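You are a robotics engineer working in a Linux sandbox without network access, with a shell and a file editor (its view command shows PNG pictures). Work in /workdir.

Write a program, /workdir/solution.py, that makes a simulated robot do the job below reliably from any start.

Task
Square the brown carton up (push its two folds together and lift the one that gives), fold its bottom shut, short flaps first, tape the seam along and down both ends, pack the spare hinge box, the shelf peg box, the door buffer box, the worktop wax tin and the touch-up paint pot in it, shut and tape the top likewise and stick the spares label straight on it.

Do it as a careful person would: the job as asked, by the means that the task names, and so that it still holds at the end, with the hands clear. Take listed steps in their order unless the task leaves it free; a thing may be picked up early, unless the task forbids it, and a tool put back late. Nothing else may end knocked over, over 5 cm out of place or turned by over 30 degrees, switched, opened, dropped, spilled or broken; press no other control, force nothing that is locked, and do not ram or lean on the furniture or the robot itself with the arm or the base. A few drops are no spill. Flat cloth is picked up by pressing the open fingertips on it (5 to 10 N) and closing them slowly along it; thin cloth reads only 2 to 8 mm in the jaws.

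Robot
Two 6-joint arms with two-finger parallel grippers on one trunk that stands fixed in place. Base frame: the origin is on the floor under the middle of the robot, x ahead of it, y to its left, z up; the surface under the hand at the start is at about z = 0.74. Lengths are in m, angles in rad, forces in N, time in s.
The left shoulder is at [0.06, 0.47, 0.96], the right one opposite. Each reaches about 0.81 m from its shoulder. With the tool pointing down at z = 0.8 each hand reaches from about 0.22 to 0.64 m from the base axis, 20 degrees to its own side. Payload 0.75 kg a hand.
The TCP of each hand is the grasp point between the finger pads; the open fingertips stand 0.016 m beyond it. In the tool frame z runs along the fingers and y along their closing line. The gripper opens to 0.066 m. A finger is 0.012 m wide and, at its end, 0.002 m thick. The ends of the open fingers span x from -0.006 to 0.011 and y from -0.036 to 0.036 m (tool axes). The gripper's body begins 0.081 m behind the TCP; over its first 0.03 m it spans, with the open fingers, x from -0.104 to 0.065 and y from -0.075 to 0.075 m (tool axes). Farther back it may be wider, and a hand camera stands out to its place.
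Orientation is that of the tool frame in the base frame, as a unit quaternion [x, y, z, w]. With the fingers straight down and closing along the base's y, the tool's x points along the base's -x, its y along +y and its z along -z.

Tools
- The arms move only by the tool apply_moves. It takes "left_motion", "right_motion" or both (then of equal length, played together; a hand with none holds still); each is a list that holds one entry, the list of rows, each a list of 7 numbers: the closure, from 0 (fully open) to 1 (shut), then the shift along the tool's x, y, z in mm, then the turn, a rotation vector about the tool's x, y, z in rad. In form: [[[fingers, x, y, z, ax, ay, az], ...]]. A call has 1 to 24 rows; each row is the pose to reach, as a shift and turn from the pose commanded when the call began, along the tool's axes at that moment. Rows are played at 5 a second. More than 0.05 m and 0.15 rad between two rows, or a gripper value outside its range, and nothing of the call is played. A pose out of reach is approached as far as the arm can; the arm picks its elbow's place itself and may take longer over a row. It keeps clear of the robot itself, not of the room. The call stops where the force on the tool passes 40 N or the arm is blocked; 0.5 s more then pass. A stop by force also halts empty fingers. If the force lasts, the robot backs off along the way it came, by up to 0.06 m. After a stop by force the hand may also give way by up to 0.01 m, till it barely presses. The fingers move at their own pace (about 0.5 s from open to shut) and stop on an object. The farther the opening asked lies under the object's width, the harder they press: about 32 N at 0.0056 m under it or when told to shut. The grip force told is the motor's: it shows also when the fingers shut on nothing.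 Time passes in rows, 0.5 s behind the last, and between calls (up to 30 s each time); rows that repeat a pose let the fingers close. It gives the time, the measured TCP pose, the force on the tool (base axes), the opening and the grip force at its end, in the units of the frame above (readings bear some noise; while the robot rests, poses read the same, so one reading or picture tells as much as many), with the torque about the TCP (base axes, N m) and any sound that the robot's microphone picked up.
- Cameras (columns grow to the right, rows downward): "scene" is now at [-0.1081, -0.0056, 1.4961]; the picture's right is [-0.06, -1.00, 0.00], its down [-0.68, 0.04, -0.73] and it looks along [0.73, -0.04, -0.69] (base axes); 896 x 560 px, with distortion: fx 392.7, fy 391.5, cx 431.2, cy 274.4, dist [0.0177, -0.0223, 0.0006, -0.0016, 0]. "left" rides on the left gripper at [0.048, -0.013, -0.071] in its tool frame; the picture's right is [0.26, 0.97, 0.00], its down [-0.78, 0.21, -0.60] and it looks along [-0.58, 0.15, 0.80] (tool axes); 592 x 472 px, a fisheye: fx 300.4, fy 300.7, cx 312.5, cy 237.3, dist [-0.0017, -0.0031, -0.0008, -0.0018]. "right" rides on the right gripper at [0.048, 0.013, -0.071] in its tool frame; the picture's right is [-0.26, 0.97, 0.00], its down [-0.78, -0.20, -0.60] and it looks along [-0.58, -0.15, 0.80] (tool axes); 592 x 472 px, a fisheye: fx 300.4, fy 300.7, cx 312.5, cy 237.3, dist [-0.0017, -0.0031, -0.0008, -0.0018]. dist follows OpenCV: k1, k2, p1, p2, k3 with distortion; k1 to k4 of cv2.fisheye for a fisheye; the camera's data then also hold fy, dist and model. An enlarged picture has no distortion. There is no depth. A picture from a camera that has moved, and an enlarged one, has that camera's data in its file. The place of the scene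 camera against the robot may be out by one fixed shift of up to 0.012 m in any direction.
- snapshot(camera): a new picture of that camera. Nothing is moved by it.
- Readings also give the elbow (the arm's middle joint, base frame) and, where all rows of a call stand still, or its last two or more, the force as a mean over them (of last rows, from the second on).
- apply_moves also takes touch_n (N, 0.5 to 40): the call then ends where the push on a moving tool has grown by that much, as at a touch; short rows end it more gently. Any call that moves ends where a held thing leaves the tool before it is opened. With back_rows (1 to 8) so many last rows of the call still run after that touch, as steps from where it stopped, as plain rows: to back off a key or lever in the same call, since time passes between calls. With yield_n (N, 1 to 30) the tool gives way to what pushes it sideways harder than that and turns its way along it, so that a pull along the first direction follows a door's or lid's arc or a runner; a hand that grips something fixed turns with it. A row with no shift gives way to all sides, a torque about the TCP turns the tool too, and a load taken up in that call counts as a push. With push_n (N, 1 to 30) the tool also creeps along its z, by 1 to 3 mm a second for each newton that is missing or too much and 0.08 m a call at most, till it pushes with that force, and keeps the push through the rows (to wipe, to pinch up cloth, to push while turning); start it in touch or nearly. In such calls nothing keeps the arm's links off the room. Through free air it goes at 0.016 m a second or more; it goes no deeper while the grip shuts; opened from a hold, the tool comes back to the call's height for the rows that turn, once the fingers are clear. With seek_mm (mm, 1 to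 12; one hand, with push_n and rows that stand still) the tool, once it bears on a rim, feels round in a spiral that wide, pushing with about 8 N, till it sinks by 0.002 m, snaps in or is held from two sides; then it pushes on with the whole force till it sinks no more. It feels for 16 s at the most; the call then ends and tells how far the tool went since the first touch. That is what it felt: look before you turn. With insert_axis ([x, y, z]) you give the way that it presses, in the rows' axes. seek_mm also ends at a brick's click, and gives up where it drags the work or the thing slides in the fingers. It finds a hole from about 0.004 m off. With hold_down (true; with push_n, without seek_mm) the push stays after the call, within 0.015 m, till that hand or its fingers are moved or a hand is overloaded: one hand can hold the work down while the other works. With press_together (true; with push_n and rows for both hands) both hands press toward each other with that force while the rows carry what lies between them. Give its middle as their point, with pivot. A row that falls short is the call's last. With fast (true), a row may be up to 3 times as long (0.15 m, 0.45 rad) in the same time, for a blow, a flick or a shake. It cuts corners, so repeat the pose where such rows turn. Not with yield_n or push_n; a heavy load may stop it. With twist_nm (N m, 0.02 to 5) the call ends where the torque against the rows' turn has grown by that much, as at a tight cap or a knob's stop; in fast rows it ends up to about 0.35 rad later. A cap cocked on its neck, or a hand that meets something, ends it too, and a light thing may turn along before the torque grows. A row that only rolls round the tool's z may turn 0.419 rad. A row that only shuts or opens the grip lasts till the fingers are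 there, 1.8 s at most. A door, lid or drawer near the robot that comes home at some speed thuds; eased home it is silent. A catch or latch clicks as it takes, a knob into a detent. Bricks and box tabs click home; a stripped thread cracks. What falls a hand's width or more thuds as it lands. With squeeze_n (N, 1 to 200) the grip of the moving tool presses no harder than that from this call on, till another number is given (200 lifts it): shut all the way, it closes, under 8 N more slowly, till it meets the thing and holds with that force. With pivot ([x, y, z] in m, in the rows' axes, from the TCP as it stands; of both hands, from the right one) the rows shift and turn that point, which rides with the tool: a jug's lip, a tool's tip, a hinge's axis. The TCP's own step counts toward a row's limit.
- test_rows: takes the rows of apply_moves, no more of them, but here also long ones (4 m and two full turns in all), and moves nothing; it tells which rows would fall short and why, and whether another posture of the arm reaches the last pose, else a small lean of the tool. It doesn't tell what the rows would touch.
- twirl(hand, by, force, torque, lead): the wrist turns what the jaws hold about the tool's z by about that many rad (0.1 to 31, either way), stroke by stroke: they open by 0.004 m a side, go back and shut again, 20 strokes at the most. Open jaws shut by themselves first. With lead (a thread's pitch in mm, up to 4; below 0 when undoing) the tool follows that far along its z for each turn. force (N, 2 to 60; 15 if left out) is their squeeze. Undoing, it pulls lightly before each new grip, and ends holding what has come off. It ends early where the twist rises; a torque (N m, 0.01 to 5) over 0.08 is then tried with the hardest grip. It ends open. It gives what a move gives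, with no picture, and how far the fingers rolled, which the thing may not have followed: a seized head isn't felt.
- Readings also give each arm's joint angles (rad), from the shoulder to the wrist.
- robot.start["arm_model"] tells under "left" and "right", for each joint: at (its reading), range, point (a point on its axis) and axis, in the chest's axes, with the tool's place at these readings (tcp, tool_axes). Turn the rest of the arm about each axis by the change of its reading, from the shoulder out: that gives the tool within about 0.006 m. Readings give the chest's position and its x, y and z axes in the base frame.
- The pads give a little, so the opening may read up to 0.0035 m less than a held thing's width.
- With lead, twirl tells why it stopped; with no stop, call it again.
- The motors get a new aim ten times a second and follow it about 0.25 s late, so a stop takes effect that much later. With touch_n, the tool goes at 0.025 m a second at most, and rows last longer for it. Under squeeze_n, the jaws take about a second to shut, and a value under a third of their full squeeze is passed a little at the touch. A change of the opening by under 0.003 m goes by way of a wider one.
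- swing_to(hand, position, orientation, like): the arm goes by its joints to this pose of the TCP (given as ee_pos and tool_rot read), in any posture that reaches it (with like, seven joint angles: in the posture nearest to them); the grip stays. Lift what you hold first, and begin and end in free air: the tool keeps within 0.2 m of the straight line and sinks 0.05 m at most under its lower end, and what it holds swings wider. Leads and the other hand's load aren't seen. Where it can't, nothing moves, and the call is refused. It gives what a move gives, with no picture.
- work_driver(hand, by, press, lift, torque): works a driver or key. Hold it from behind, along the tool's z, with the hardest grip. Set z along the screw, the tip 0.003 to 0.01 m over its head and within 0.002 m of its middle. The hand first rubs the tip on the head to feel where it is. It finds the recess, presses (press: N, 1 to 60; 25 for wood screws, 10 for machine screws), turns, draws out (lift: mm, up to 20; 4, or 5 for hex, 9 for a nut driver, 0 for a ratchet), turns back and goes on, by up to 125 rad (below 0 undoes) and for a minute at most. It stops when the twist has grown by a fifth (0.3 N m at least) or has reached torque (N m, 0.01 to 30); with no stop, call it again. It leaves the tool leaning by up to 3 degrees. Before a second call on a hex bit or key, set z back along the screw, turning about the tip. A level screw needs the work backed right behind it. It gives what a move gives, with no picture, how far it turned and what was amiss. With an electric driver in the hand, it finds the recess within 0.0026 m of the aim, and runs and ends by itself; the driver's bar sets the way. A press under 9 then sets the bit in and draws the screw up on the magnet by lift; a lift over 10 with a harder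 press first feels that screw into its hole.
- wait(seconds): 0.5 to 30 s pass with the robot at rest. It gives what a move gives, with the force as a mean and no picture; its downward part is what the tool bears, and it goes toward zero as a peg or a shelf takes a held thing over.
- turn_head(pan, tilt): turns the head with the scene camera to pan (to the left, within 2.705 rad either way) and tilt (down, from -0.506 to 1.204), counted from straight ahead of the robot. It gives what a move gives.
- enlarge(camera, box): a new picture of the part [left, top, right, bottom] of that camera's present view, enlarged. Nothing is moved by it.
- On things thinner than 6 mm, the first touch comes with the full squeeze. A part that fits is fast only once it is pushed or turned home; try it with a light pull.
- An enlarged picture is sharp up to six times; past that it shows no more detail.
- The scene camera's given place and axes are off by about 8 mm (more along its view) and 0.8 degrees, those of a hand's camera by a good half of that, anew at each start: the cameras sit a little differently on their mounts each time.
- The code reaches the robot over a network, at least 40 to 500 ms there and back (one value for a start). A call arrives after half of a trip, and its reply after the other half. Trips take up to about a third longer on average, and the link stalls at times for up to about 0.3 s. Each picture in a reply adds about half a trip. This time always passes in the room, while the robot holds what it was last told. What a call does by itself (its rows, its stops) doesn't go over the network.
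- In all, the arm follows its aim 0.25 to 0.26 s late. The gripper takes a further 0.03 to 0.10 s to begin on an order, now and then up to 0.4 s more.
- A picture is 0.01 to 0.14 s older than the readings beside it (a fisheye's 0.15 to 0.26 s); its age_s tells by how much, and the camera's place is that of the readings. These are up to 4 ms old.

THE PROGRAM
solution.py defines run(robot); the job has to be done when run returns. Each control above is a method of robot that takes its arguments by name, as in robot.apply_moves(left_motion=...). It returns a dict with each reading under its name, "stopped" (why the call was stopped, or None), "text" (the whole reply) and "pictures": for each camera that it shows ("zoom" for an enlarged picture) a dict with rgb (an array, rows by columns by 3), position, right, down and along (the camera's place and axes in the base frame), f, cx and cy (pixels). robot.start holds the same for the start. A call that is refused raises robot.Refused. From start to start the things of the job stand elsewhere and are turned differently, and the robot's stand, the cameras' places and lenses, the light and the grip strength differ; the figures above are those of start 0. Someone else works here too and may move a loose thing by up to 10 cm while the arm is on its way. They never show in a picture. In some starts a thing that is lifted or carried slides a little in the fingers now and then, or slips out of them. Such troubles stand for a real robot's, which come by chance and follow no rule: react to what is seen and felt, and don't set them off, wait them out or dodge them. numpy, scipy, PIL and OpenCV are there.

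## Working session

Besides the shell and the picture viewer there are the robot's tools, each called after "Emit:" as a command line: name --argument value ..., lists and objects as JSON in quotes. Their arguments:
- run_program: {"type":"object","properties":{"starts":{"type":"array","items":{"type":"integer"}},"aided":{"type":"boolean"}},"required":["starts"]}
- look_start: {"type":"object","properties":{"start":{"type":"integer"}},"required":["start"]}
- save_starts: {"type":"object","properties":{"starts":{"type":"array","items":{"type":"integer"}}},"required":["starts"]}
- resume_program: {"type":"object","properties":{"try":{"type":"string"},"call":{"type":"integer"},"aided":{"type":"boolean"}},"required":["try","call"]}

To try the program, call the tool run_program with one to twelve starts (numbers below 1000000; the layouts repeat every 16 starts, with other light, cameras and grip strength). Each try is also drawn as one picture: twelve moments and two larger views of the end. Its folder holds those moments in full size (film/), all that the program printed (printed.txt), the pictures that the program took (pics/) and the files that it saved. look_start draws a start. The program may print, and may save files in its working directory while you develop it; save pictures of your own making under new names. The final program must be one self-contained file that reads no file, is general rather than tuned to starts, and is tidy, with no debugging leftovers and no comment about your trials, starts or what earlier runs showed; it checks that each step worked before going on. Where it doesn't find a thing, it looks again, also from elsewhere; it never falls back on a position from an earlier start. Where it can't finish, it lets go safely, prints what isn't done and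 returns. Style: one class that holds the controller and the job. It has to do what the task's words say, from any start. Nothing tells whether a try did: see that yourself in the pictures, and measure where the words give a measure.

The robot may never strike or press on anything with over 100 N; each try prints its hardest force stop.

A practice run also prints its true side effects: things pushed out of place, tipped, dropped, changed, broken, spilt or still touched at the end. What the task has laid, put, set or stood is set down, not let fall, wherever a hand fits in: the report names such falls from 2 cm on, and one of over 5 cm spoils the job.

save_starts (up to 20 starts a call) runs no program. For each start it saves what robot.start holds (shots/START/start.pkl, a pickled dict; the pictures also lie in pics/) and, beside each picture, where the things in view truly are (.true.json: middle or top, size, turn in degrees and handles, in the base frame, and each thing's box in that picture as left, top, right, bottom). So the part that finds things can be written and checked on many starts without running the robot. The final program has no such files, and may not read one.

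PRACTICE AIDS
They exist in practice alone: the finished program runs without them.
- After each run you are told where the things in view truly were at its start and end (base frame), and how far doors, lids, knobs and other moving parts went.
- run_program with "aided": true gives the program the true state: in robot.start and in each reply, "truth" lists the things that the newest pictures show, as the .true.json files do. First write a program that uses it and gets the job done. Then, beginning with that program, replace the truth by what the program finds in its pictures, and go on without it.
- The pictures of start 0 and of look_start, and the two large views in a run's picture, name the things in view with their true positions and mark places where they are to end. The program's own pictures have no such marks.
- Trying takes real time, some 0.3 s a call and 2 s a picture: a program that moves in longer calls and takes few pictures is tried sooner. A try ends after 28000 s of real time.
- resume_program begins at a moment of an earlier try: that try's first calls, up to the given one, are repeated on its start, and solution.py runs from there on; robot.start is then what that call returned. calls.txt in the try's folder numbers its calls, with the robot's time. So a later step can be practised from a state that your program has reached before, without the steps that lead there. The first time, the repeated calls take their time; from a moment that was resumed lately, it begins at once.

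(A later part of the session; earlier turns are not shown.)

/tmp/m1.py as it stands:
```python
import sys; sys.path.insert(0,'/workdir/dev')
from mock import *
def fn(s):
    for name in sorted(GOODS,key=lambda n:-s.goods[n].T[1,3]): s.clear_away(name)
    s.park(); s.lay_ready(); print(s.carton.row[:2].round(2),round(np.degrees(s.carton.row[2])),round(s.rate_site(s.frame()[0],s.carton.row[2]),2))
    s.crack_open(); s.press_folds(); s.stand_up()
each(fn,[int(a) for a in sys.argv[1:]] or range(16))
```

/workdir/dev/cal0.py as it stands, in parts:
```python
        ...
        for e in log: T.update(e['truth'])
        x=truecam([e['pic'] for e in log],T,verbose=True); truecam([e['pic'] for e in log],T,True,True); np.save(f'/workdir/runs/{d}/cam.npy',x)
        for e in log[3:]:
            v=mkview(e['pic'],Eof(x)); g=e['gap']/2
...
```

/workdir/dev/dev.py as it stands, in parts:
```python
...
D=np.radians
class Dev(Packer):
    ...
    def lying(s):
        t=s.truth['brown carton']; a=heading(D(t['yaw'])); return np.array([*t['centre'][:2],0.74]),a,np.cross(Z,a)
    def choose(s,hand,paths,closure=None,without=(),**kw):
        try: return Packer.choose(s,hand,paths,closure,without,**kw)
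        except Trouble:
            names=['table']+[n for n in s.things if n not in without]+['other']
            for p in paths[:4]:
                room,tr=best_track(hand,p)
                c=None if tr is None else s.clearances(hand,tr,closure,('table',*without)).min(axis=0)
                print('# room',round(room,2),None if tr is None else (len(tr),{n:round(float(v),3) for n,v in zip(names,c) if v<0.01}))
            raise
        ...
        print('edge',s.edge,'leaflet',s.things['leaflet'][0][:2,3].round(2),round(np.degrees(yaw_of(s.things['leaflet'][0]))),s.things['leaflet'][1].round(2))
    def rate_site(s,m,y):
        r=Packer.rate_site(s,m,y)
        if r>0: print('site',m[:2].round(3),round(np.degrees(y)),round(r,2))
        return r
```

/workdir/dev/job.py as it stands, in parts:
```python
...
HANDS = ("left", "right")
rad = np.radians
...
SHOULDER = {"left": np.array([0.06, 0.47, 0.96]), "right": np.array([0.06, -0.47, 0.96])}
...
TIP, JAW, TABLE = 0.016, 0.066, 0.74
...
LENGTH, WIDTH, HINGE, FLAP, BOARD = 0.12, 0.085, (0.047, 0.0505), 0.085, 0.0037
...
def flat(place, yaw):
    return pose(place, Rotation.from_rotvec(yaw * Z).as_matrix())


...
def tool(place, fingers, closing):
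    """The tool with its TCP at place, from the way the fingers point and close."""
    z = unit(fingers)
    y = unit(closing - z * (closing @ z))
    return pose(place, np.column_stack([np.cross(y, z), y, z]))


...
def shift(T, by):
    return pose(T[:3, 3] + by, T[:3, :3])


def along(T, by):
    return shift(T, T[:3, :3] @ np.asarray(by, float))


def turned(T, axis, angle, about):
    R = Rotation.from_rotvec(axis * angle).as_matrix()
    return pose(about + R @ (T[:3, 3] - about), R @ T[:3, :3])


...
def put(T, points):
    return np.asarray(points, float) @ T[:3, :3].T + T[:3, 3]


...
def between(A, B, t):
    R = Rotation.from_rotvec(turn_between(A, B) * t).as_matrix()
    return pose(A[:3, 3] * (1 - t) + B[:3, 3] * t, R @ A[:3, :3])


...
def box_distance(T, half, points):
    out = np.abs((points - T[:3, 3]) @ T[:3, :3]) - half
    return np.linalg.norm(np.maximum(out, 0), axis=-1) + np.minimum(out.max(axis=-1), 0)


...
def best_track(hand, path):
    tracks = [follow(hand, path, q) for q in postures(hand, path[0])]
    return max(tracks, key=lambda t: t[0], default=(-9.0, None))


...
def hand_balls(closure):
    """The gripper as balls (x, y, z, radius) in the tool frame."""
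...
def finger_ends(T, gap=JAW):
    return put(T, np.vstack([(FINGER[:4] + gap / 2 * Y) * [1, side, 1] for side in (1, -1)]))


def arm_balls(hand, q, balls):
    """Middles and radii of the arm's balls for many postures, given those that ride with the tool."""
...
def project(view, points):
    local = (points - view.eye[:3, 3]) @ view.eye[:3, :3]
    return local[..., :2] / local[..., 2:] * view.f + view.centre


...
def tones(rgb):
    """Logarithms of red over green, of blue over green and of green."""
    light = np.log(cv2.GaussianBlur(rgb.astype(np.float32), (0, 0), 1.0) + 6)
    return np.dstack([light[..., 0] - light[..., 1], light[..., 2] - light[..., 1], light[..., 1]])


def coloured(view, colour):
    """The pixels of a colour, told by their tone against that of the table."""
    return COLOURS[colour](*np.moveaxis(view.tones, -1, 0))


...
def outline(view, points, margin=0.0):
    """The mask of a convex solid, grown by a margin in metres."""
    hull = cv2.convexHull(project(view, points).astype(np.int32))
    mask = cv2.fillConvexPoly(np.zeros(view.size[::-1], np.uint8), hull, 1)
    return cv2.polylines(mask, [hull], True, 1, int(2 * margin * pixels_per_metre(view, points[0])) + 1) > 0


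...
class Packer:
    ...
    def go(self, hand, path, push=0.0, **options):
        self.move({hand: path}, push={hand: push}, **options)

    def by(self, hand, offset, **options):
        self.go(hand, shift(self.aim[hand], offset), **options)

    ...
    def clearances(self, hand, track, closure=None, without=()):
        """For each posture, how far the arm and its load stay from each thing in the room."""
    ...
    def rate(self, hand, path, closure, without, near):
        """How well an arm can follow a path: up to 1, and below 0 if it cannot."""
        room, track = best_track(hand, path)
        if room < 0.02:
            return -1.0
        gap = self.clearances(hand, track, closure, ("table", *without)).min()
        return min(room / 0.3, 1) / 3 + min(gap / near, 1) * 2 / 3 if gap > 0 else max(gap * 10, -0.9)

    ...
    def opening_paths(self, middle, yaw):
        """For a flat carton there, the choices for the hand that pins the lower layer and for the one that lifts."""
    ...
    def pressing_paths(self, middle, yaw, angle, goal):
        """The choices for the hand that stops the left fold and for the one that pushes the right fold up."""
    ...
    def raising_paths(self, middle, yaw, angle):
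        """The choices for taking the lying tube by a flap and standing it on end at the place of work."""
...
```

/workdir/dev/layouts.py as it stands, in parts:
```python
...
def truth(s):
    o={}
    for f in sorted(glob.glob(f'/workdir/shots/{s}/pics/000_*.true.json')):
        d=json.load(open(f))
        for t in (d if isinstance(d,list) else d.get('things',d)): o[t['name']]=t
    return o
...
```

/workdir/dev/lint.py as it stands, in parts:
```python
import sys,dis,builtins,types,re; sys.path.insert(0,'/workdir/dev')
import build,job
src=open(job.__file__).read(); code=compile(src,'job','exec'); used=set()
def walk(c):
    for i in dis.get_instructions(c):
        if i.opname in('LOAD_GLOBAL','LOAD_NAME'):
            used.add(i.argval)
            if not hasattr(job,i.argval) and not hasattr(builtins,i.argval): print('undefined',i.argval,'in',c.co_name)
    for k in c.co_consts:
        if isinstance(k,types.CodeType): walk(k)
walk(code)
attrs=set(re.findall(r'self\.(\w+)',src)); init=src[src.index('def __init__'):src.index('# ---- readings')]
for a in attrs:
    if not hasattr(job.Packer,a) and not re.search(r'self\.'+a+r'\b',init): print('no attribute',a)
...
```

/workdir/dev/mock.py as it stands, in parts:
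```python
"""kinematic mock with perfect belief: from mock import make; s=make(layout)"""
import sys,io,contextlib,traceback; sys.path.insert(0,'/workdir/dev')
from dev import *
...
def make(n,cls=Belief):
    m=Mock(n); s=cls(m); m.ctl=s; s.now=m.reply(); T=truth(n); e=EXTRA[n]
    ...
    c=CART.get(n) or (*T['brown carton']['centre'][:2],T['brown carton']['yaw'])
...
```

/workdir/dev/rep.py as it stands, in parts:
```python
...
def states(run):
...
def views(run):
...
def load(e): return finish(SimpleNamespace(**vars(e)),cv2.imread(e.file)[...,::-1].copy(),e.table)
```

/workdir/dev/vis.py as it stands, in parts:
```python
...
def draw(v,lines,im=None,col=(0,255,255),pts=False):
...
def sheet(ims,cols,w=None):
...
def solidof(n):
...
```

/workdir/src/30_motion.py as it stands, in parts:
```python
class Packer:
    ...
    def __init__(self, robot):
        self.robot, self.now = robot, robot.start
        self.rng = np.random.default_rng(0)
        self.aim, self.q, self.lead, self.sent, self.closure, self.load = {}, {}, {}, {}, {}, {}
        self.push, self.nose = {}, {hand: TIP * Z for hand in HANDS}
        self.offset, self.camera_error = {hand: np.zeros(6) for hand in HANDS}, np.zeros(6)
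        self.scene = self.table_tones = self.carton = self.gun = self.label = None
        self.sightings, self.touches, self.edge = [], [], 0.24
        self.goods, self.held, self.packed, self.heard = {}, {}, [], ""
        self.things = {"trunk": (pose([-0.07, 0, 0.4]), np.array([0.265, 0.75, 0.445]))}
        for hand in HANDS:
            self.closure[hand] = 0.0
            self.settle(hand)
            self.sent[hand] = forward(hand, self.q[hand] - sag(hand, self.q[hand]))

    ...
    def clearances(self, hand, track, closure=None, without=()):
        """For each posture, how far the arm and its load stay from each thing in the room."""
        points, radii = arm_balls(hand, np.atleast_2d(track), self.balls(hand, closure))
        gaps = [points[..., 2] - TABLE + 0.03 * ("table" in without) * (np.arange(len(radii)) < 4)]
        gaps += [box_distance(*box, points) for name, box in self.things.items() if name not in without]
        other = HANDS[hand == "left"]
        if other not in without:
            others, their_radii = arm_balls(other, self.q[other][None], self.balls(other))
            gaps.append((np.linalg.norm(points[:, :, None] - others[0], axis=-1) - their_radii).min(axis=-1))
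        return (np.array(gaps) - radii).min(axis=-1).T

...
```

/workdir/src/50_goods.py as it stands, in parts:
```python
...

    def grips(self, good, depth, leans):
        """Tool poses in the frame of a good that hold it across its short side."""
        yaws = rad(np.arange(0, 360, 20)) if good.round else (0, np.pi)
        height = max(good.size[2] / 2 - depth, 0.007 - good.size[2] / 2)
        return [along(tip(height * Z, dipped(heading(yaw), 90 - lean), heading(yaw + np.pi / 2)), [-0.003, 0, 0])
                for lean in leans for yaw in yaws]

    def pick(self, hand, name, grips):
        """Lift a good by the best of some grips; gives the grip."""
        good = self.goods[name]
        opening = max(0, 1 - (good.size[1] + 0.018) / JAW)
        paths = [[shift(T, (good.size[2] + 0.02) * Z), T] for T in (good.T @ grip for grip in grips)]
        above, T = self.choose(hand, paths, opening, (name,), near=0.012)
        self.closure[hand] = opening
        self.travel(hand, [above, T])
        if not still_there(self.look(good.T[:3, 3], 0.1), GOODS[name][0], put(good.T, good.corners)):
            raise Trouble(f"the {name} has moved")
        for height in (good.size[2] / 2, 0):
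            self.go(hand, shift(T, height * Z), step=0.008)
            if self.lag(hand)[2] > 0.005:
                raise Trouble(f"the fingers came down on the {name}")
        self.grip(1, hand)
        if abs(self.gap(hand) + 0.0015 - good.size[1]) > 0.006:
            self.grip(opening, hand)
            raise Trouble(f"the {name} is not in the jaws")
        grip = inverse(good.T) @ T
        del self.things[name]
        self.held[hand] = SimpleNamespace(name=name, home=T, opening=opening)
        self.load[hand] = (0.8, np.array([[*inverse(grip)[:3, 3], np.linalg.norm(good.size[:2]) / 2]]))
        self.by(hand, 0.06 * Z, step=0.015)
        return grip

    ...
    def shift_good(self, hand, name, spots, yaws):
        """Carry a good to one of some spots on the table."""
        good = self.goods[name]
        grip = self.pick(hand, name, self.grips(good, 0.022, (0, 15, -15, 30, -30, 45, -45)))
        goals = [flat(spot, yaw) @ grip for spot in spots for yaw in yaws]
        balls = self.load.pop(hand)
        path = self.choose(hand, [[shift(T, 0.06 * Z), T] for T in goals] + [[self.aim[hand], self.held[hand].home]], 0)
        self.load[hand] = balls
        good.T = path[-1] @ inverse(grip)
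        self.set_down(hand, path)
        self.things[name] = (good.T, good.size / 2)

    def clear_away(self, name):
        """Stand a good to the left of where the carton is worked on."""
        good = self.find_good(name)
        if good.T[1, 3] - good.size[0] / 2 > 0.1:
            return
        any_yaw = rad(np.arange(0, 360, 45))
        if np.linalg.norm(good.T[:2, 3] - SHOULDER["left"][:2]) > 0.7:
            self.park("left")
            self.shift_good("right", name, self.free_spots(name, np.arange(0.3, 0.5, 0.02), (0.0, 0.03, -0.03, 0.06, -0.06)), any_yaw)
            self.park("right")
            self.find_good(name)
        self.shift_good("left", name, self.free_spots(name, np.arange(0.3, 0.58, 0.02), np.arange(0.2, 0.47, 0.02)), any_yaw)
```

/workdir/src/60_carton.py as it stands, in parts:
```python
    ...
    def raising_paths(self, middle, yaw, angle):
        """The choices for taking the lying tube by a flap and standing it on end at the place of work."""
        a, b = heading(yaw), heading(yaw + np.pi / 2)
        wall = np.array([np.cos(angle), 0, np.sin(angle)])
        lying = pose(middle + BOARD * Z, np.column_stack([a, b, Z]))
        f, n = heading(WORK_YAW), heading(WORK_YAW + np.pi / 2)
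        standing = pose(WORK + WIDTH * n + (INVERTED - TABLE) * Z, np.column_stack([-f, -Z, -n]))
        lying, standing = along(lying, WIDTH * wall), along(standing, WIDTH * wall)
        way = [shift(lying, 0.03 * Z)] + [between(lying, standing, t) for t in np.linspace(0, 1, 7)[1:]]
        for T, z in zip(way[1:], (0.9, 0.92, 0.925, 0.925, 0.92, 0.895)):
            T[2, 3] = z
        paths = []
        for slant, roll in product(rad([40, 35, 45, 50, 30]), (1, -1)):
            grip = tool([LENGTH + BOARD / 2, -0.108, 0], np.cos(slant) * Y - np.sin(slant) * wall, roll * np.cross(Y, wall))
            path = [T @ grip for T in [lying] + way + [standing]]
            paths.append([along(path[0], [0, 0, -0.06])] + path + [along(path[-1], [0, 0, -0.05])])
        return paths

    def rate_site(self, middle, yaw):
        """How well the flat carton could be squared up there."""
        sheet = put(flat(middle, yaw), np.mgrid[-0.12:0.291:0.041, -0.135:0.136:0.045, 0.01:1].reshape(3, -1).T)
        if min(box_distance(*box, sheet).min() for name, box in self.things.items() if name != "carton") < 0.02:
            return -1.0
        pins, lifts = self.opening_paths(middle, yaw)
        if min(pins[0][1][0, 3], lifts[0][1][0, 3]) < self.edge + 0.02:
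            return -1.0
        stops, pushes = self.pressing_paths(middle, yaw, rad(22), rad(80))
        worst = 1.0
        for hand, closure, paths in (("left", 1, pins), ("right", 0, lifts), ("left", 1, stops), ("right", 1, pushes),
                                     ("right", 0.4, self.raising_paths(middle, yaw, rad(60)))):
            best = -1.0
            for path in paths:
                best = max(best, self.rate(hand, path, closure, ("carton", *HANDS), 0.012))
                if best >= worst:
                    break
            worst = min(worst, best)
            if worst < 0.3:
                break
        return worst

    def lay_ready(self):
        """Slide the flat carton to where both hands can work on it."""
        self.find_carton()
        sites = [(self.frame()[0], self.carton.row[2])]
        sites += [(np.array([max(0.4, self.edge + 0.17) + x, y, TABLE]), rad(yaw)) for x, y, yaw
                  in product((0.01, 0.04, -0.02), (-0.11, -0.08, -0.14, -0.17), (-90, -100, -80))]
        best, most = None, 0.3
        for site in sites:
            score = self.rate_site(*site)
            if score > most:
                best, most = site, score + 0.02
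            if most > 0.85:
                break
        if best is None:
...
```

```bash
cd /workdir; cat > /tmp/m2.py <<'E'
import sys; sys.path.insert(0,'/workdir/dev')
from mock import *
def why(s,hand,closure,paths):
    b=max(paths,key=lambda p:s.rate(hand,p,closure,("carton",*HANDS),0.012)); room,tr=best_track(hand,b)
    if room<0.02: return f'room {max(best_track(hand,p)[0] for p in paths):.2f}'
    c=s.clearances(hand,tr,closure,('table','carton',*HANDS)).min(axis=0); names=['table']+[n for n in s.things if n!='carton']
    return f'#{[p is b for p in paths].index(True)} r{room:.2f} {names[c.argmin()][:5]} {c.min()*1000:.0f}'
for n,sites in ((13,[(0.46,-0.11,-90),(0.46,-0.08,-100)]),(0,[(0.41,-0.11,-90),(0.41,-0.08,-100),(0.38,-0.11,-100)]),(3,[(0.49,-0.11,-90),(0.49,-0.08,-100)])):
    s=make(n)
    for k in GOODS: s.things.pop(k)
    for x,y,yaw in sites:
        m=np.array([x,y,0.74]); pins,lifts=s.opening_paths(m,D(yaw)); st,pu=s.pressing_paths(m,D(yaw),D(22),D(80))
        print(n,x,y,yaw,' | '.join(why(s,*a) for a in (('left',1,pins),('right',0,lifts),('left',1,st),('right',1,pu),('right',0.4,s.raising_paths(m,D(yaw),D(60))))))
E
python3 /tmp/m2.py
```

```text
13 0.46 -0.11 -90 #2 r0.17 trunk 8 | #14 r0.64 table 0 | #0 r0.44 table 27 | #0 r0.39 tape  59 | #7 r0.30 trunk 30
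13 0.46 -0.08 -100 #4 r0.42 trunk 10 | #4 r0.43 table 0 | #0 r0.43 table 27 | #0 r0.37 tape  73 | #6 r0.15 trunk -32
0 0.41 -0.11 -90 #4 r0.31 trunk -25 | #4 r0.52 table 0 | #0 r0.51 label -5 | #0 r0.41 tape  61 | #0 r0.13 trunk -53
0 0.41 -0.08 -100 #4 r0.47 trunk -25 | #10 r0.62 table 0 | #4 r0.25 label -13 | #0 r0.37 trunk 51 | #6 r0.33 trunk -32
0 0.38 -0.11 -100 #4 r0.42 trunk -39 | #8 r0.56 table 0 | #0 r0.51 label -6 | #0 r0.40 trunk 35 | #6 r0.27 trunk -32
3 0.49 -0.11 -90 #4 r0.22 table 30 | #0 r0.54 table 0 | #0 r0.39 table 27 | #0 r0.38 tape  74 | #7 r0.37 trunk 53
3 0.49 -0.08 -100 #2 r0.34 table 30 | #0 r0.64 table 0 | #0 r0.37 table 27 | #0 r0.36 table 77 | #6 r0.04 trunk -11
```

```bash
cd /workdir; sed -i 's/(np.arange(len(radii)) < 4)/(np.arange(len(radii)) < 8)/' src/30_motion.py; cat > /tmp/m2.py <<'E'
import sys; sys.path.insert(0,'/workdir/dev')
from mock import *
s=make(0)
for x,y,yaw in [(0.44,-0.11,-90),(0.44,-0.11,-100)]:
  for ph in (55,):
    for i,p in enumerate(s.raising_paths(np.array([x,y,0.74]),D(yaw),D(ph))):
        room,tr=best_track('right',p)
        if tr is None: print(i,'none'); continue
        c,r=arm_balls('right',tr,hand_balls(0.4)); d=box_distance(*s.things['trunk'],c)-r; k=np.unravel_index(d.argmin(),d.shape)
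        print(yaw,i,round(room,2),len(tr),'at',k[0],'ball',k[1],round(d.min()*1000),d.min(1)[:5].round(3),'q0',tr[0].round(1),'q1',tr[-1].round(1))
E
python3 /tmp/m2.py
```

```text
-90 0 -0.1 19 at 1 ball 13 -41 [-0.025 -0.041 -0.029 -0.027  0.027] q0 [ 0.9  0.1  2.9 -2.7  1.   0.7] q1 [ 0.2 -0.3  2.2  0.7  1.3 -1.8]
-90 1 -4.65 19 at 0 ball 11 -6 [-0.006  0.003  0.017  0.028  0.05 ] q0 [ 0.9  0.1  2.9 -2.7  1.  -2.4] q1 [ 0.2 -0.3  2.2  0.7  1.3  1.4]
-90 2 0.17 19 at 1 ball 13 -53 [-0.038 -0.053 -0.029 -0.029  0.017] q0 [ 1.1  0.3  2.9 -2.5  1.1  0.7] q1 [ 0.3 -0.3  2.1  0.6  1.3 -1.7]
-90 3 -4.84 19 at 0 ball 11 -16 [-0.016 -0.006  0.006  0.022  0.043] q0 [ 1.1  0.3  2.9 -2.5  1.1 -2.4] q1 [ 0.3 -0.3  2.1  0.6  1.3  1.5]
-90 4 -0.56 19 at 1 ball 13 -30 [-0.012 -0.03  -0.028 -0.017  0.036] q0 [ 0.8  0.   2.9 -2.9  0.8  0.7] q1 [ 0.1 -0.3  2.2  0.8  1.4 -1.9]
-90 5 -4.03 19 at 0 ball 11 4 [0.004 0.007 0.028 0.031 0.056] q0 [ 0.8  0.   2.9 -2.9  0.8 -2.4] q1 [ 0.1 -0.3  2.2  0.8  1.4  1.3]
-90 6 0.2 19 at 2 ball 13 -26 [ 0.    -0.019 -0.026 -0.007  0.045] q0 [ 0.6 -0.1  2.9  0.  -0.6 -2.3] q1 [ 0.1 -0.2  2.2  0.9  1.4 -2. ]
-90 7 0.2 19 at 1 ball 11 13 [0.014 0.013 0.03  0.035 0.062] q0 [ 0.6 -0.1  2.9  0.  -0.6  0.8] q1 [ 0.1 -0.2  2.2  0.9  1.4  1.2]
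-90 8 0.2 19 at 1 ball 13 -54 [-0.052 -0.054 -0.028 -0.028  0.008] q0 [ 1.2  0.4  2.9 -2.3  1.2  0.8] q1 [ 0.3 -0.3  2.1  0.5  1.3 -1.6]
-90 9 -4.94 19 at 0 ball 11 -26 [-0.026 -0.014 -0.004  0.015  0.038] q0 [ 1.2  0.4  2.9 -2.3  1.2 -2.3] q1 [ 0.3 -0.3  2.1  0.5  1.3  1.6]
-100 0 0.28 19 at 2 ball 13 -56 [-0.025 -0.041 -0.056 -0.027  0.028] q0 [ 1.4  0.2  2.8 -2.   1.   0.6] q1 [ 0.2 -0.3  2.2  0.7  1.3 -1.8]
-100 1 -4.88 19 at 1 ball 11 -22 [-0.01  -0.022 -0.017  0.     0.043] q0 [ 1.4  0.2  2.8 -2.   1.  -2.6] q1 [ 0.2 -0.3  2.2  0.7  1.3  1.4]
-100 2 0.32 19 at 2 ball 13 -54 [-0.038 -0.053 -0.054 -0.037  0.019] q0 [ 1.5  0.3  2.8 -1.8  1.1  0.6] q1 [ 0.3 -0.3  2.1  0.6  1.3 -1.7]
-100 3 -4.97 19 at 1 ball 11 -27 [-0.018 -0.027 -0.022 -0.007  0.036] q0 [ 1.5  0.3  2.8 -1.8  1.1 -2.5] q1 [ 0.3 -0.3  2.1  0.6  1.3  1.5]
-100 4 0.22 19 at 2 ball 13 -47 [-0.012 -0.03  -0.047 -0.017  0.038] q0 [ 1.3  0.1  2.9 -2.1  0.8  0.5] q1 [ 0.1 -0.3  2.2  0.8  1.4 -1.9]
-100 5 -4.74 19 at 1 ball 11 -14 [-0.002 -0.014 -0.011  0.006  0.049] q0 [ 1.3  0.1  2.9 -2.1  0.8 -2.6] q1 [ 0.1 -0.3  2.2  0.8  1.4  1.3]
-100 6 -0.08 19 at 2 ball 13 -38 [ 0.    -0.019 -0.038 -0.008  0.047] q0 [ 1.1 -0.   2.9 -2.2  0.7  0.5] q1 [ 0.1 -0.2  2.2  0.9  1.4 -2. ]
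-100 7 -4.45 19 at 1 ball 11 -6 [ 0.007 -0.006 -0.004  0.011  0.054] q0 [ 1.1 -0.   2.9 -2.2  0.7 -2.6] q1 [ 0.1 -0.2  2.2  0.9  1.4  1.2]
-100 8 0.37 19 at 1 ball 13 -64 [-0.052 -0.064 -0.052 -0.046  0.009] q0 [ 1.5  0.4  2.7 -1.7  1.1  0.6] q1 [ 0.3 -0.3  2.1  0.5  1.3 -1.6]
-100 9 -5.02 19 at 1 ball 9 -33 [-0.027 -0.033 -0.026 -0.015  0.03 ] q0 [ 1.5  0.4  2.7 -1.7  1.1 -2.5] q1 [ 0.3 -0.3  2.1  0.5  1.3  1.6]
```

```bash
cd /workdir; python3 - <<'E'
p='/workdir/src/30_motion.py'; s=open(p).read()
s=s.replace('np.array([0.265, 0.75, 0.445])','np.array([0.255, 0.75, 0.436])'); open(p,'w').write(s)
p='/workdir/src/60_carton.py'; s=open(p).read()
s=s.replace('product(rad([40, 35, 45, 50, 30]), (1, -1))','product(rad([42, 47, 52, 36, 30]), (-1, 1))').replace('along(path[0], [0, 0, -0.06])','along(path[0], [0, 0, -0.07])')
s=s.replace('''(np.array([max(0.4, self.edge + 0.17) + x, y, TABLE]), rad(yaw)) for x, y, yaw
                  in product((0.01, 0.04, -0.02), (-0.11, -0.08, -0.14, -0.17), (-90, -100, -80))]''','''(np.array([x, y, TABLE]), rad(yaw)) for x, y, yaw
                  in product((0.48, 0.46, 0.5, 0.445, 0.52, 0.43), (-0.11, -0.13, -0.085, -0.155), (-90, -82, -98))]''')
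s=s.replace('''if name != "carton") < 0.02:''','''if name != "carton") < 0.012:''')
open(p,'w').write(s)
E
export OMP_NUM_THREADS=1; time python3 /tmp/m1.py
```

```text
 0 4s TROUBLE there is no room to open the carton ['lay_ready']
 1 3s [ 0.48 -0.13] -90 0.85 | ok 69 599
 2 3s [ 0.48 -0.11] -90 0.93 | ok 95 764
 3 3s [ 0.52 -0.11] -90 0.85 | ok 93 736
 4 1s # room -9.0 None | # room -9.0 None | # room -9.0 None | # room -9.0 None | TROUBLE the left hand has no room near [ 0.45 -0.1   0.76] ['clear_away', 'shift_good', 'pick']
 5 3s [ 0.48 -0.08] -90 1.0 | # room -0.49 (20, {}) | # room -0.49 (20, {'trunk': -0.007}) | # room -0.5 (20, {}) | # room -0.5 (20, {'trunk': 0.007}) | TROUBLE the right hand has no room near [ 0.28 -0.29  1.02] ['stand_up', 'choose', 'choose']
 6 4s [ 0.48 -0.11] -90 0.93 | ok 129 1033
 7 2s TROUBLE there is no room to open the carton ['lay_ready']
 8 1s # room -9.0 None | # room -9.0 None | # room -9.0 None | # room -9.0 None | TROUBLE the left hand has no room near [0.6  0.03 0.77] ['clear_away', 'shift_good', 'pick']
 9 2s [ 0.48 -0.11] -90 0.93 | ok 92 722
10 4s [ 0.52 -0.11] -98 0.31 | # room -4.81 (20, {}) | # room -0.15 (20, {'trunk': 0.002}) | # room -4.21 (20, {}) | # room -0.44 (20, {}) | TROUBLE the right hand has no room near [ 0.28 -0.29  1.02] ['stand_up', 'choose', 'choose']
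11 4s [ 0.52 -0.08] -90 0.95 | TROUBLE the right hand cannot reach [ 0.35 -0.25  0.96] ['stand_up', 'go', 'move']
12 0s # room -9.0 None | # room -9.0 None | # room -9.0 None | # room -9.0 None | TROUBLE the left hand has no room near [ 0.53 -0.02  0.77] ['clear_away', 'shift_good', 'pick']
13 3s [ 0.48 -0.11] -90 0.93 | ok 92 746
14 4s [ 0.46 -0.08] -90 0.88 | ok 83 720
15 5s [ 0.48 -0.11] -90 0.93 | ok 134 1064
real	0m24.649s
user	0m44.075s
sys	0m0.657s
```

```bash
cd /workdir; python3 - <<'E'
p='/workdir/src/60_carton.py'; s=open(p).read()
a=s.index("        way = [shift(lying, 0.03 * Z)]"); b=s.index("    def rate_site")
s=s[:a]+'''        paths = []
        for swing, slant, roll in product((0, -0.4, 0.4), rad([42, 48, 54, 36, 30]), (-1, 1)):
            way = [lying, shift(lying, 0.03 * Z)]
            for t, z in zip(np.linspace(0, 1, 7)[1:], (0.9, 0.92, 0.925, 0.925, 0.92, 0.895)):
                T = between(lying, standing, t)
                way.append(shift(turned(T, Z, swing * np.sin(np.pi * t), T[:3, 3]), (z - T[2, 3]) * Z))
            grip = tool([LENGTH + BOARD / 2, -0.108, 0], np.cos(slant) * Y - np.sin(slant) * wall, roll * np.cross(Y, wall))
            path = [T @ grip for T in way + [standing]]
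            paths.append([shift(path[0], -0.05 * b + 0.02 * put(lying, wall) - 0.02 * lying[:3, 3])] + path + [along(path[-1], [0, 0, -0.05])])
        return paths

'''+s[b:]
s=s.replace("0.02 * put(lying, wall) - 0.02 * lying[:3, 3]","0.03 * lying[:3, :3] @ wall")
open(p,'w').write(s)
p='/workdir/src/50_goods.py'; s=open(p).read()
s=s.replace('''    def pick(self, hand, name, grips):
        """Lift a good by the best of some grips; gives the grip."""
        good = self.goods[name]
        opening = max(0, 1 - (good.size[1] + 0.018) / JAW)
        paths = [[shift(T, (good.size[2] + 0.02) * Z), T] for T in (good.T @ grip for grip in grips)]
        above, T = self.choose(hand, paths, opening, (name,), near=0.012)
        self.closure[hand] = opening
''','''    def way_to(self, hand, name, grips):
        """The way down to a good by the best of some grips, and the closure of the jaws for it."""
        good = self.goods[name]
        opening = max(0, 1 - (good.size[1] + 0.018) / JAW)
        paths = [[shift(T, 0.045 * Z), T] for T in (good.T @ grip for grip in grips)]
        return self.choose(hand, paths, opening, (name, *HANDS), near=0.012), opening

    def pick(self, hand, name, grips):
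        """Lift a good by the best of some grips; gives the grip."""
        good = self.goods[name]
        (above, T), opening = self.way_to(hand, name, grips)
        self.closure[hand] = opening
''')
s=s.replace('''self.grips(good, 0.022, (0, 15, -15, 30, -30, 45, -45))''','''self.grips(good)''')
s=s.replace('def grips(self, good, depth, leans):','def grips(self, good, depth=0.022, leans=(0, 15, -15, 30, -30, 42, -42, 52, -52)):')
s=s.replace('''        if np.linalg.norm(good.T[:2, 3] - SHOULDER["left"][:2]) > 0.7:
''','''        try:
            self.way_to("left", name, self.grips(good))
        except Trouble:
''')
s=s.replace('(0.0, 0.03, -0.03, 0.06, -0.06)','(0.04, 0.02, 0.06, 0, 0.08, -0.02)').replace('np.arange(0.3, 0.5, 0.02)','np.arange(0.27, 0.44, 0.02)')
s=s.replace("self.by(hand, 0.06 * Z, step=0.015)","self.go(hand, above, step=0.015)").replace("[[shift(T, 0.06 * Z), T] for T in goals]","[[shift(T, 0.045 * Z), T] for T in goals]")
open(p,'w').write(s)
p='/workdir/dev/dev.py'; s=open(p).read()
s=s.replace("for p in paths[:4]:","for p in paths[:4*s.verbose]:").replace("    SKIP=(","    verbose=True\n    SKIP=(")
open(p,'w').write(s)
E
export OMP_NUM_THREADS=1; python3 dev/lint.py; time python3 /tmp/m1.py 4 5 8 10 11 12
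```

```text
 4 20s [ 0.46 -0.13] -82 0.75 | ok 154 1216
 5 6s [ 0.48 -0.11] -98 1.0 | ok 94 777
 8 8s [ 0.5  -0.11] -98 0.97 | ok 118 901
10 7s [ 0.48 -0.11] -98 1.0 | ok 96 787
11 5s [ 0.5  -0.11] -98 0.97 | ok 95 772
12 0s TROUBLE the right hand has no room near [ 0.53 -0.02  0.77] ['clear_away', 'shift_good', 'pick']
real	0m26.058s
user	0m45.481s
sys	0m0.526s
```

Emit:
run_program --starts '[13,7]' --aided true

```text
start 13: the program crashed; ended at 264 s after 124 calls; force stops 1, the hardest at 43 N; side effects: none; picture: runs/073_start13/film.png
truly, at the start (base frame, m): brown carton middle [0.487, -0.142, 0.742], turned -112.0 degrees; spare hinge box middle [0.392, 0.192, 0.757], turned 100.0 degrees; brown carton inside top [0.445, -0.126, 0.828], turned -112.0 degrees; shelf peg box middle [0.338, 0.027, 0.753], turned -52.0 degrees; door buffer box middle [0.494, 0.179, 0.755], turned -62.0 degrees; worktop wax tin middle [0.37, 0.286, 0.753], turned -118.0 degrees; touch-up paint pot middle [0.48, 0.069, 0.765], turned -167.0 degrees; spares label middle [0.609, 0.121, 0.815], turned -94.0 degrees; brown carton left bottom flap middle [0.416, -0.076, 0.749], turned to 0.0 degrees (shut 90.0, open 0.0); brown carton front bottom flap middle [0.399, -0.107, 0.742], turned to 0.0 degrees (shut 90.0, open 0.0); brown carton back bottom flap middle [0.337, -0.265, 0.752], turned to 0.0 degrees (shut 90.0, open 0.0); brown carton left wall middle [0.499, -0.109, 0.749], turned to 2.0 degrees (shut 90.0, open 0.0); label feeder middle [0.635, 0.119, 0.777], turned -94.0 degrees; brown carton back wall middle [0.424, -0.3, 0.752], turned to 178.0 degrees (shut 90.0, open 0.0); brown carton left top flap middle [0.583, -0.143, 0.749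], turned to 0.0 degrees (shut 90.0, open 0.0); brown carton front top flap middle [0.574, -0.177, 0.742], turned to 0.0 degrees (shut 90.0, open 0.0)
truly, at the end (base frame, m): brown carton middle [0.487, -0.142, 0.742], turned -112.0 degrees; spare hinge box middle [0.392, 0.192, 0.757], turned 100.0 degrees; brown carton inside top [0.445, -0.126, 0.828], turned -112.0 degrees; shelf peg box middle [0.338, 0.027, 0.753], turned -52.0 degrees; door buffer box middle [0.494, 0.179, 0.755], turned -62.0 degrees; worktop wax tin middle [0.37, 0.286, 0.753], turned -118.0 degrees; touch-up paint pot middle [0.48, 0.069, 0.765], turned -167.0 degrees; spares label middle [0.609, 0.121, 0.815], turned -94.0 degrees; brown carton right wall middle [0.411, -0.333, 0.745], turned to 2.0 degrees (shut 90.0, open 0.0); brown carton right top flap middle [0.495, -0.366, 0.745], turned to -0.0 degrees (shut 90.0, open 0.0); brown carton right bottom flap middle [0.327, -0.299, 0.745], turned to -0.0 degrees (shut 90.0, open 0.0); brown carton back wall middle [0.424, -0.3, 0.752], turned to 178.0 degrees (shut 90.0, open 0.0); brown carton back top flap middle [0.511, -0.335, 0.752], turned to 0.0 degrees (shut 90.0, open 0.0); brown carton back bottom flap middle [0.337, -0.265, 0.752], turned to 0.0 degrees (shut 90.0, open 0.0); blue tape gun middle [0.546, -0.595, 0.769], turned -8.0 degrees; brown carton front top flap middle [0.574, -0.177, 0.742], turned to 0.0 degrees (shut 90.0, open 0.0)
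truly, parts that move: brown carton left bottom flap turns from 90 (shut) to 0 (open) degrees: 0 at the start, 0 to 0 on the way, 0 at the end; brown carton front bottom flap turns from 90 (shut) to 0 (open) degrees: 0 at the start, 0 to 0 on the way, 0 at the end; brown carton back bottom flap turns from 90 (shut) to 0 (open) degrees: 0 at the start, 0 to 0 on the way, 0 at the end; brown carton left wall turns from 90 (shut) to 0 (open) degrees: 2 at the start, 2 to 2 on the way, 2 at the end; brown carton back wall turns from 90 (shut) to 0 (open) degrees: 178 at the start, 178 to 178 on the way, 178 at the end; brown carton left top flap turns from 90 (shut) to 0 (open) degrees: 0 at the start, 0 to 0 on the way, 0 at the end; brown carton front top flap turns from 90 (shut) to 0 (open) degrees: 0 at the start, 0 to 0 on the way, 0 at the end; brown carton back top flap turns from 90 (shut) to 0 (open) degrees: 0 at the start, 0 to 0 on the way, 0 at the end
[85] carton [ 0.481 -0.142] [-111.9    2. ] fit 0.39 | err [-6.  0.] 0.1 wall None tilt 0
[86] carton [ 0.481 -0.141] [-111.9    2. ] fit 0.41 | err [-6.  1.] 0.1 wall None tilt 0
spare hinge  [-8.2 -0.5] -0.5; shelf peg bo [-1.6 -0.1] -0.1; door buffer  [-0.9 -0.1] 1.0; worktop wax  [-1.1  1.6] -60.7; touch-up pai [-1.7 -0.5] -10.3; label feeder [-1.2 -0.6] -0.5; tape gun [-5.3 -0.2] -0.0; edge 0.256 leaflet [ 0.84 -0.25] -2 [0.1  0.22 0.13]
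== first survey [86]
Traceback (most recent call last):
  File "solution.py", line 5, in run
    s.calibrate(3,True); s.survey(); s.report(); s.mark('surveyed')
    ~~~~~~~~~~~^^^^^^^^
  File "/workdir/dev/job.py", line 809, in calibrate
    if touch and self.touch_table(hand, T):
                 ~~~~~~~~~~~~~~~~^^^^^^^^^
  File "/workdir/dev/job.py", line 832, in touch_table
    self.go(hand, shift(T, -depth * Z), step=0.006)
    ~~~~~~~^^^^^^^^^^^^^^^^^^^^^^^^^^^^^^^^^^^^^^^^
  File "/workdir/dev/job.py", line 640, in go
    self.move({hand: path}, push={hand: push}, **options)
    ~~~~~~~~~^^^^^^^^^^^^^^^^^^^^^^^^^^^^^^^^^^^^^^^^^^^^
  File "/workdir/dev/job.py", line 637, in move
    self.play({h: t[1:] + t[-1:] * rest for h, t in tracks.items()}, **options)
    ~~~~~~~~~^^^^^^^^^^^^^^^^^^^^^^^^^^^^^^^^^^^^^^^^^^^^^^^^^^^^^^^^^^^^^^^^^^
  File "/workdir/dev/job.py", line 616, in play
    raise (Slip if "left the tool" in why else Trouble)("a move fell short: " + why)
job.Trouble: a move fell short: stopped in row 3 (right hand): the force on the tool passed its limit at 43 N (the readings are from after the stop); the commanded pose is now the measured one

start 7: the program crashed; ended at 202 s after 82 calls; force stops 0; side effects: none; picture: runs/073_start7/film.png
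truly, at the start (base frame, m): brown carton middle [0.349, -0.255, 0.742], turned -64.0 degrees; spare hinge box middle [0.328, 0.19, 0.757], turned 78.0 degrees; brown carton inside top [0.309, -0.275, 0.828], turned -64.0 degrees; shelf peg box middle [0.403, -0.034, 0.753], turned 71.0 degrees; door buffer box middle [0.358, 0.081, 0.755], turned -150.0 degrees; worktop wax tin middle [0.312, -0.047, 0.753], turned -117.0 degrees; touch-up paint pot middle [0.493, -0.078, 0.765], turned 164.0 degrees; spares label middle [0.476, 0.109, 0.815], turned -88.0 degrees; label feeder middle [0.502, 0.11, 0.777], turned -88.0 degrees; brown carton left top flap middle [0.414, -0.184, 0.749], turned to 0.0 degrees (shut 90.0, open 0.0); brown carton left wall middle [0.333, -0.224, 0.749], turned to 2.0 degrees (shut 90.0, open 0.0); brown carton front top flap middle [0.433, -0.214, 0.742], turned to 0.0 degrees (shut 90.0, open 0.0); brown carton back wall middle [0.424, -0.408, 0.752], turned to 178.0 degrees (shut 90.0, open 0.0); brown carton back bottom flap middle [0.34, -0.449, 0.752], turned to 0.0 degrees (shut 90.0, open 0.0); brown carton back top flap middle [0.508, -0.366, 0.752], turned to 0.0 degrees (shut 90.0, open 0.0); brown carton left bottom flap middle [0.252, -0.264, 0.749], turned to 0.0 degrees (shut 90.0, open 0.0)
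truly, at the end (base frame, m): brown carton middle [0.349, -0.255, 0.742], turned -64.0 degrees; spare hinge box middle [0.328, 0.19, 0.757], turned 78.0 degrees; brown carton inside top [0.309, -0.275, 0.828], turned -64.0 degrees; shelf peg box middle [0.403, -0.034, 0.753], turned 71.0 degrees; door buffer box middle [0.358, 0.081, 0.755], turned -150.0 degrees; worktop wax tin middle [0.312, -0.047, 0.753], turned -117.0 degrees; touch-up paint pot middle [0.493, -0.078, 0.765], turned 164.0 degrees; spares label middle [0.476, 0.109, 0.815], turned -88.0 degrees; blue tape gun middle [0.368, -0.641, 0.769], turned -4.0 degrees; brown carton back bottom flap middle [0.34, -0.449, 0.752], turned to 0.0 degrees (shut 90.0, open 0.0)
truly, parts that move: brown carton left top flap turns from 90 (shut) to 0 (open) degrees: 0 at the start, 0 to 0 on the way, 0 at the end; brown carton left wall turns from 90 (shut) to 0 (open) degrees: 2 at the start, 2 to 2 on the way, 2 at the end; brown carton front top flap turns from 90 (shut) to 0 (open) degrees: 0 at the start, 0 to 0 on the way, 0 at the end; brown carton back wall turns from 90 (shut) to 0 (open) degrees: 178 at the start, 178 to 178 on the way, 178 at the end; brown carton back bottom flap turns from 90 (shut) to 0 (open) degrees: 0 at the start, 0 to 0 on the way, 0 at the end; brown carton back top flap turns from 90 (shut) to 0 (open) degrees: 0 at the start, 0 to 0 on the way, 0 at the end; brown carton left bottom flap turns from 90 (shut) to 0 (open) degrees: 0 at the start, 0 to 0 on the way, 0 at the end; brown carton front bottom flap turns from 90 (shut) to 0 (open) degrees: 0 at the start, 0 to 0 on the way, 0 at the end
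Traceback (most recent call last):
  File "solution.py", line 4, in run
    s=Dev(robot); s.face_table(); s.calibrate(12,False); s.survey(); s.report(); s.mark('first survey')
                                                         ~~~~~~~~^^
  File "/workdir/dev/job.py", line 843, in survey
    self.find_good(name)
    ~~~~~~~~~~~~~~^^^^^^
  File "/workdir/dev/job.py", line 900, in find_good
    good = self.goods[name] = self.search(name, colour, TABLE + size[2] / 2, fit, 0.13)
                              ~~~~~~~~~~~^^^^^^^^^^^^^^^^^^^^^^^^^^^^^^^^^^^^^^^^^^^^^^
  File "/workdir/dev/job.py", line 886, in search
    raise Trouble(f"the {name} is not to be seen")
job.Trouble: the spare hinge box is not to be seen
```

```bash
cd /workdir; tail -5 runs/073_start13/calls.txt | cut -c1-200; cat > /tmp/c.py <<'E'
import sys; sys.path.insert(0,'/workdir/dev')
from rep import *
ims=[]
for run in ['073_start13','073_start7']:
    V=views(run); E=[e for e in V if e.half==0.13 and np.linalg.norm(e.middle[:2]-e.truth.get('spare hinge box',{'centre':[9,9]})['centre'][:2])<0.04][:1]
    for e in E:
        v=load(e); t=e.truth['spare hinge box']; P=put(flat(t['centre'],D(t['yaw'])),solidof('spare hinge box')); c=project(v,P).mean(0)
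        crop=lambda i:cv2.getRectSubPix(i,(400,340),c.tolist())
        ims.append(crop(v.rgb)); im=v.rgb.copy(); im[coloured(v,'dark')]=(255,0,255); im[coloured(v,'bluish')]=(0,255,0); im[coloured(v,'blue')]=(0,255,255); ims.append(crop(draw(v,P,im,(255,0,0),True)))
        m=outline(v,P)&~coloured(v,'blue'); T=v.tones[m]; T=T[T[:,2]<-0.7]; print(np.percentile(T,[10,50,90],axis=0).round(2).T.tolist())
        m=coloured(v,'blue'); print(np.percentile(v.tones[m],[10,50,90],axis=0).round(2).T.tolist())
    e=V[3]; v=load(e); m=cv2.erode(coloured(v,'dark').astype(np.uint8),np.ones((7,7)))>0; print('arm',np.percentile(v.tones[m],[1,50,99],axis=0).round(2).T.tolist())
sheet(ims,4)
S=pickle.loads(states('073_start13')[123]); print(S['q']['right'],S['aim']['right'].round(3),finger_ends(S['aim']['right'])[:,2].min())
E
python3 /tmp/c.py
```

```text
120 250.8 s apply_moves
121 257.1 s apply_moves
122 260.7 s apply_moves
123 261.8 s apply_moves
124 263.7 s apply_moves
[[-0.44, -0.39, -0.21], [0.37, 0.56, 0.62], [-0.87, -0.8, -0.73]]
[[-0.78, -0.76, -0.57], [0.67, 0.78, 0.8], [-0.82, -0.34, -0.32]]
arm [[-0.21, -0.18, -0.06], [0.17, 0.28, 0.33], [-1.95, -1.05, -0.71]]
[[-0.44, -0.35, -0.19], [0.35, 0.52, 0.6], [-1.05, -0.89, -0.73]]
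[[-0.76, -0.74, -0.52], [0.65, 0.77, 0.78], [-0.96, -0.32, -0.3]]
arm [[-0.21, -0.18, -0.08], [0.17, 0.27, 0.31], [-1.99, -1.02, -0.66]]
[-0.353   0.3086  2.6761 -1.0271 -0.6784  1.4842] [[-0.656  0.457  0.601  0.363]
 [ 0.73   0.587  0.351 -0.467]
 [-0.192  0.669 -0.718  0.788]
 [ 0.     0.     0.     1.   ]] 0.7520000000000003
```

```bash
cd /workdir; python3 - <<'E'
import cv2,glob,numpy as np
a=cv2.imread('tmp/m.png'); f=sorted(glob.glob('runs/073_start13/film/*.png'))[-1]; b=cv2.imread(f); print(f,b.shape, glob.glob('runs/073_start13/*'))
b=cv2.resize(b,(900,int(b.shape[0]*900/b.shape[1]))); W=np.zeros((340+b.shape[0],1600,3),np.uint8); W[:340]=a; W[340:,:900]=b; cv2.imwrite('tmp/m.png',W)
E
```

```text
runs/073_start13/film/11_264s.png (400, 640, 3) ['runs/073_start13/state.pkl', 'runs/073_start13/film', 'runs/073_start13/calls.txt', 'runs/073_start13/o0085.jpg', 'runs/073_start13/views.pkl', 'runs/073_start13/solution.py', 'runs/073_start13/printed.txt', 'runs/073_start13/o0086.jpg', 'runs/073_start13/pics', 'runs/073_start13/film.png']
```

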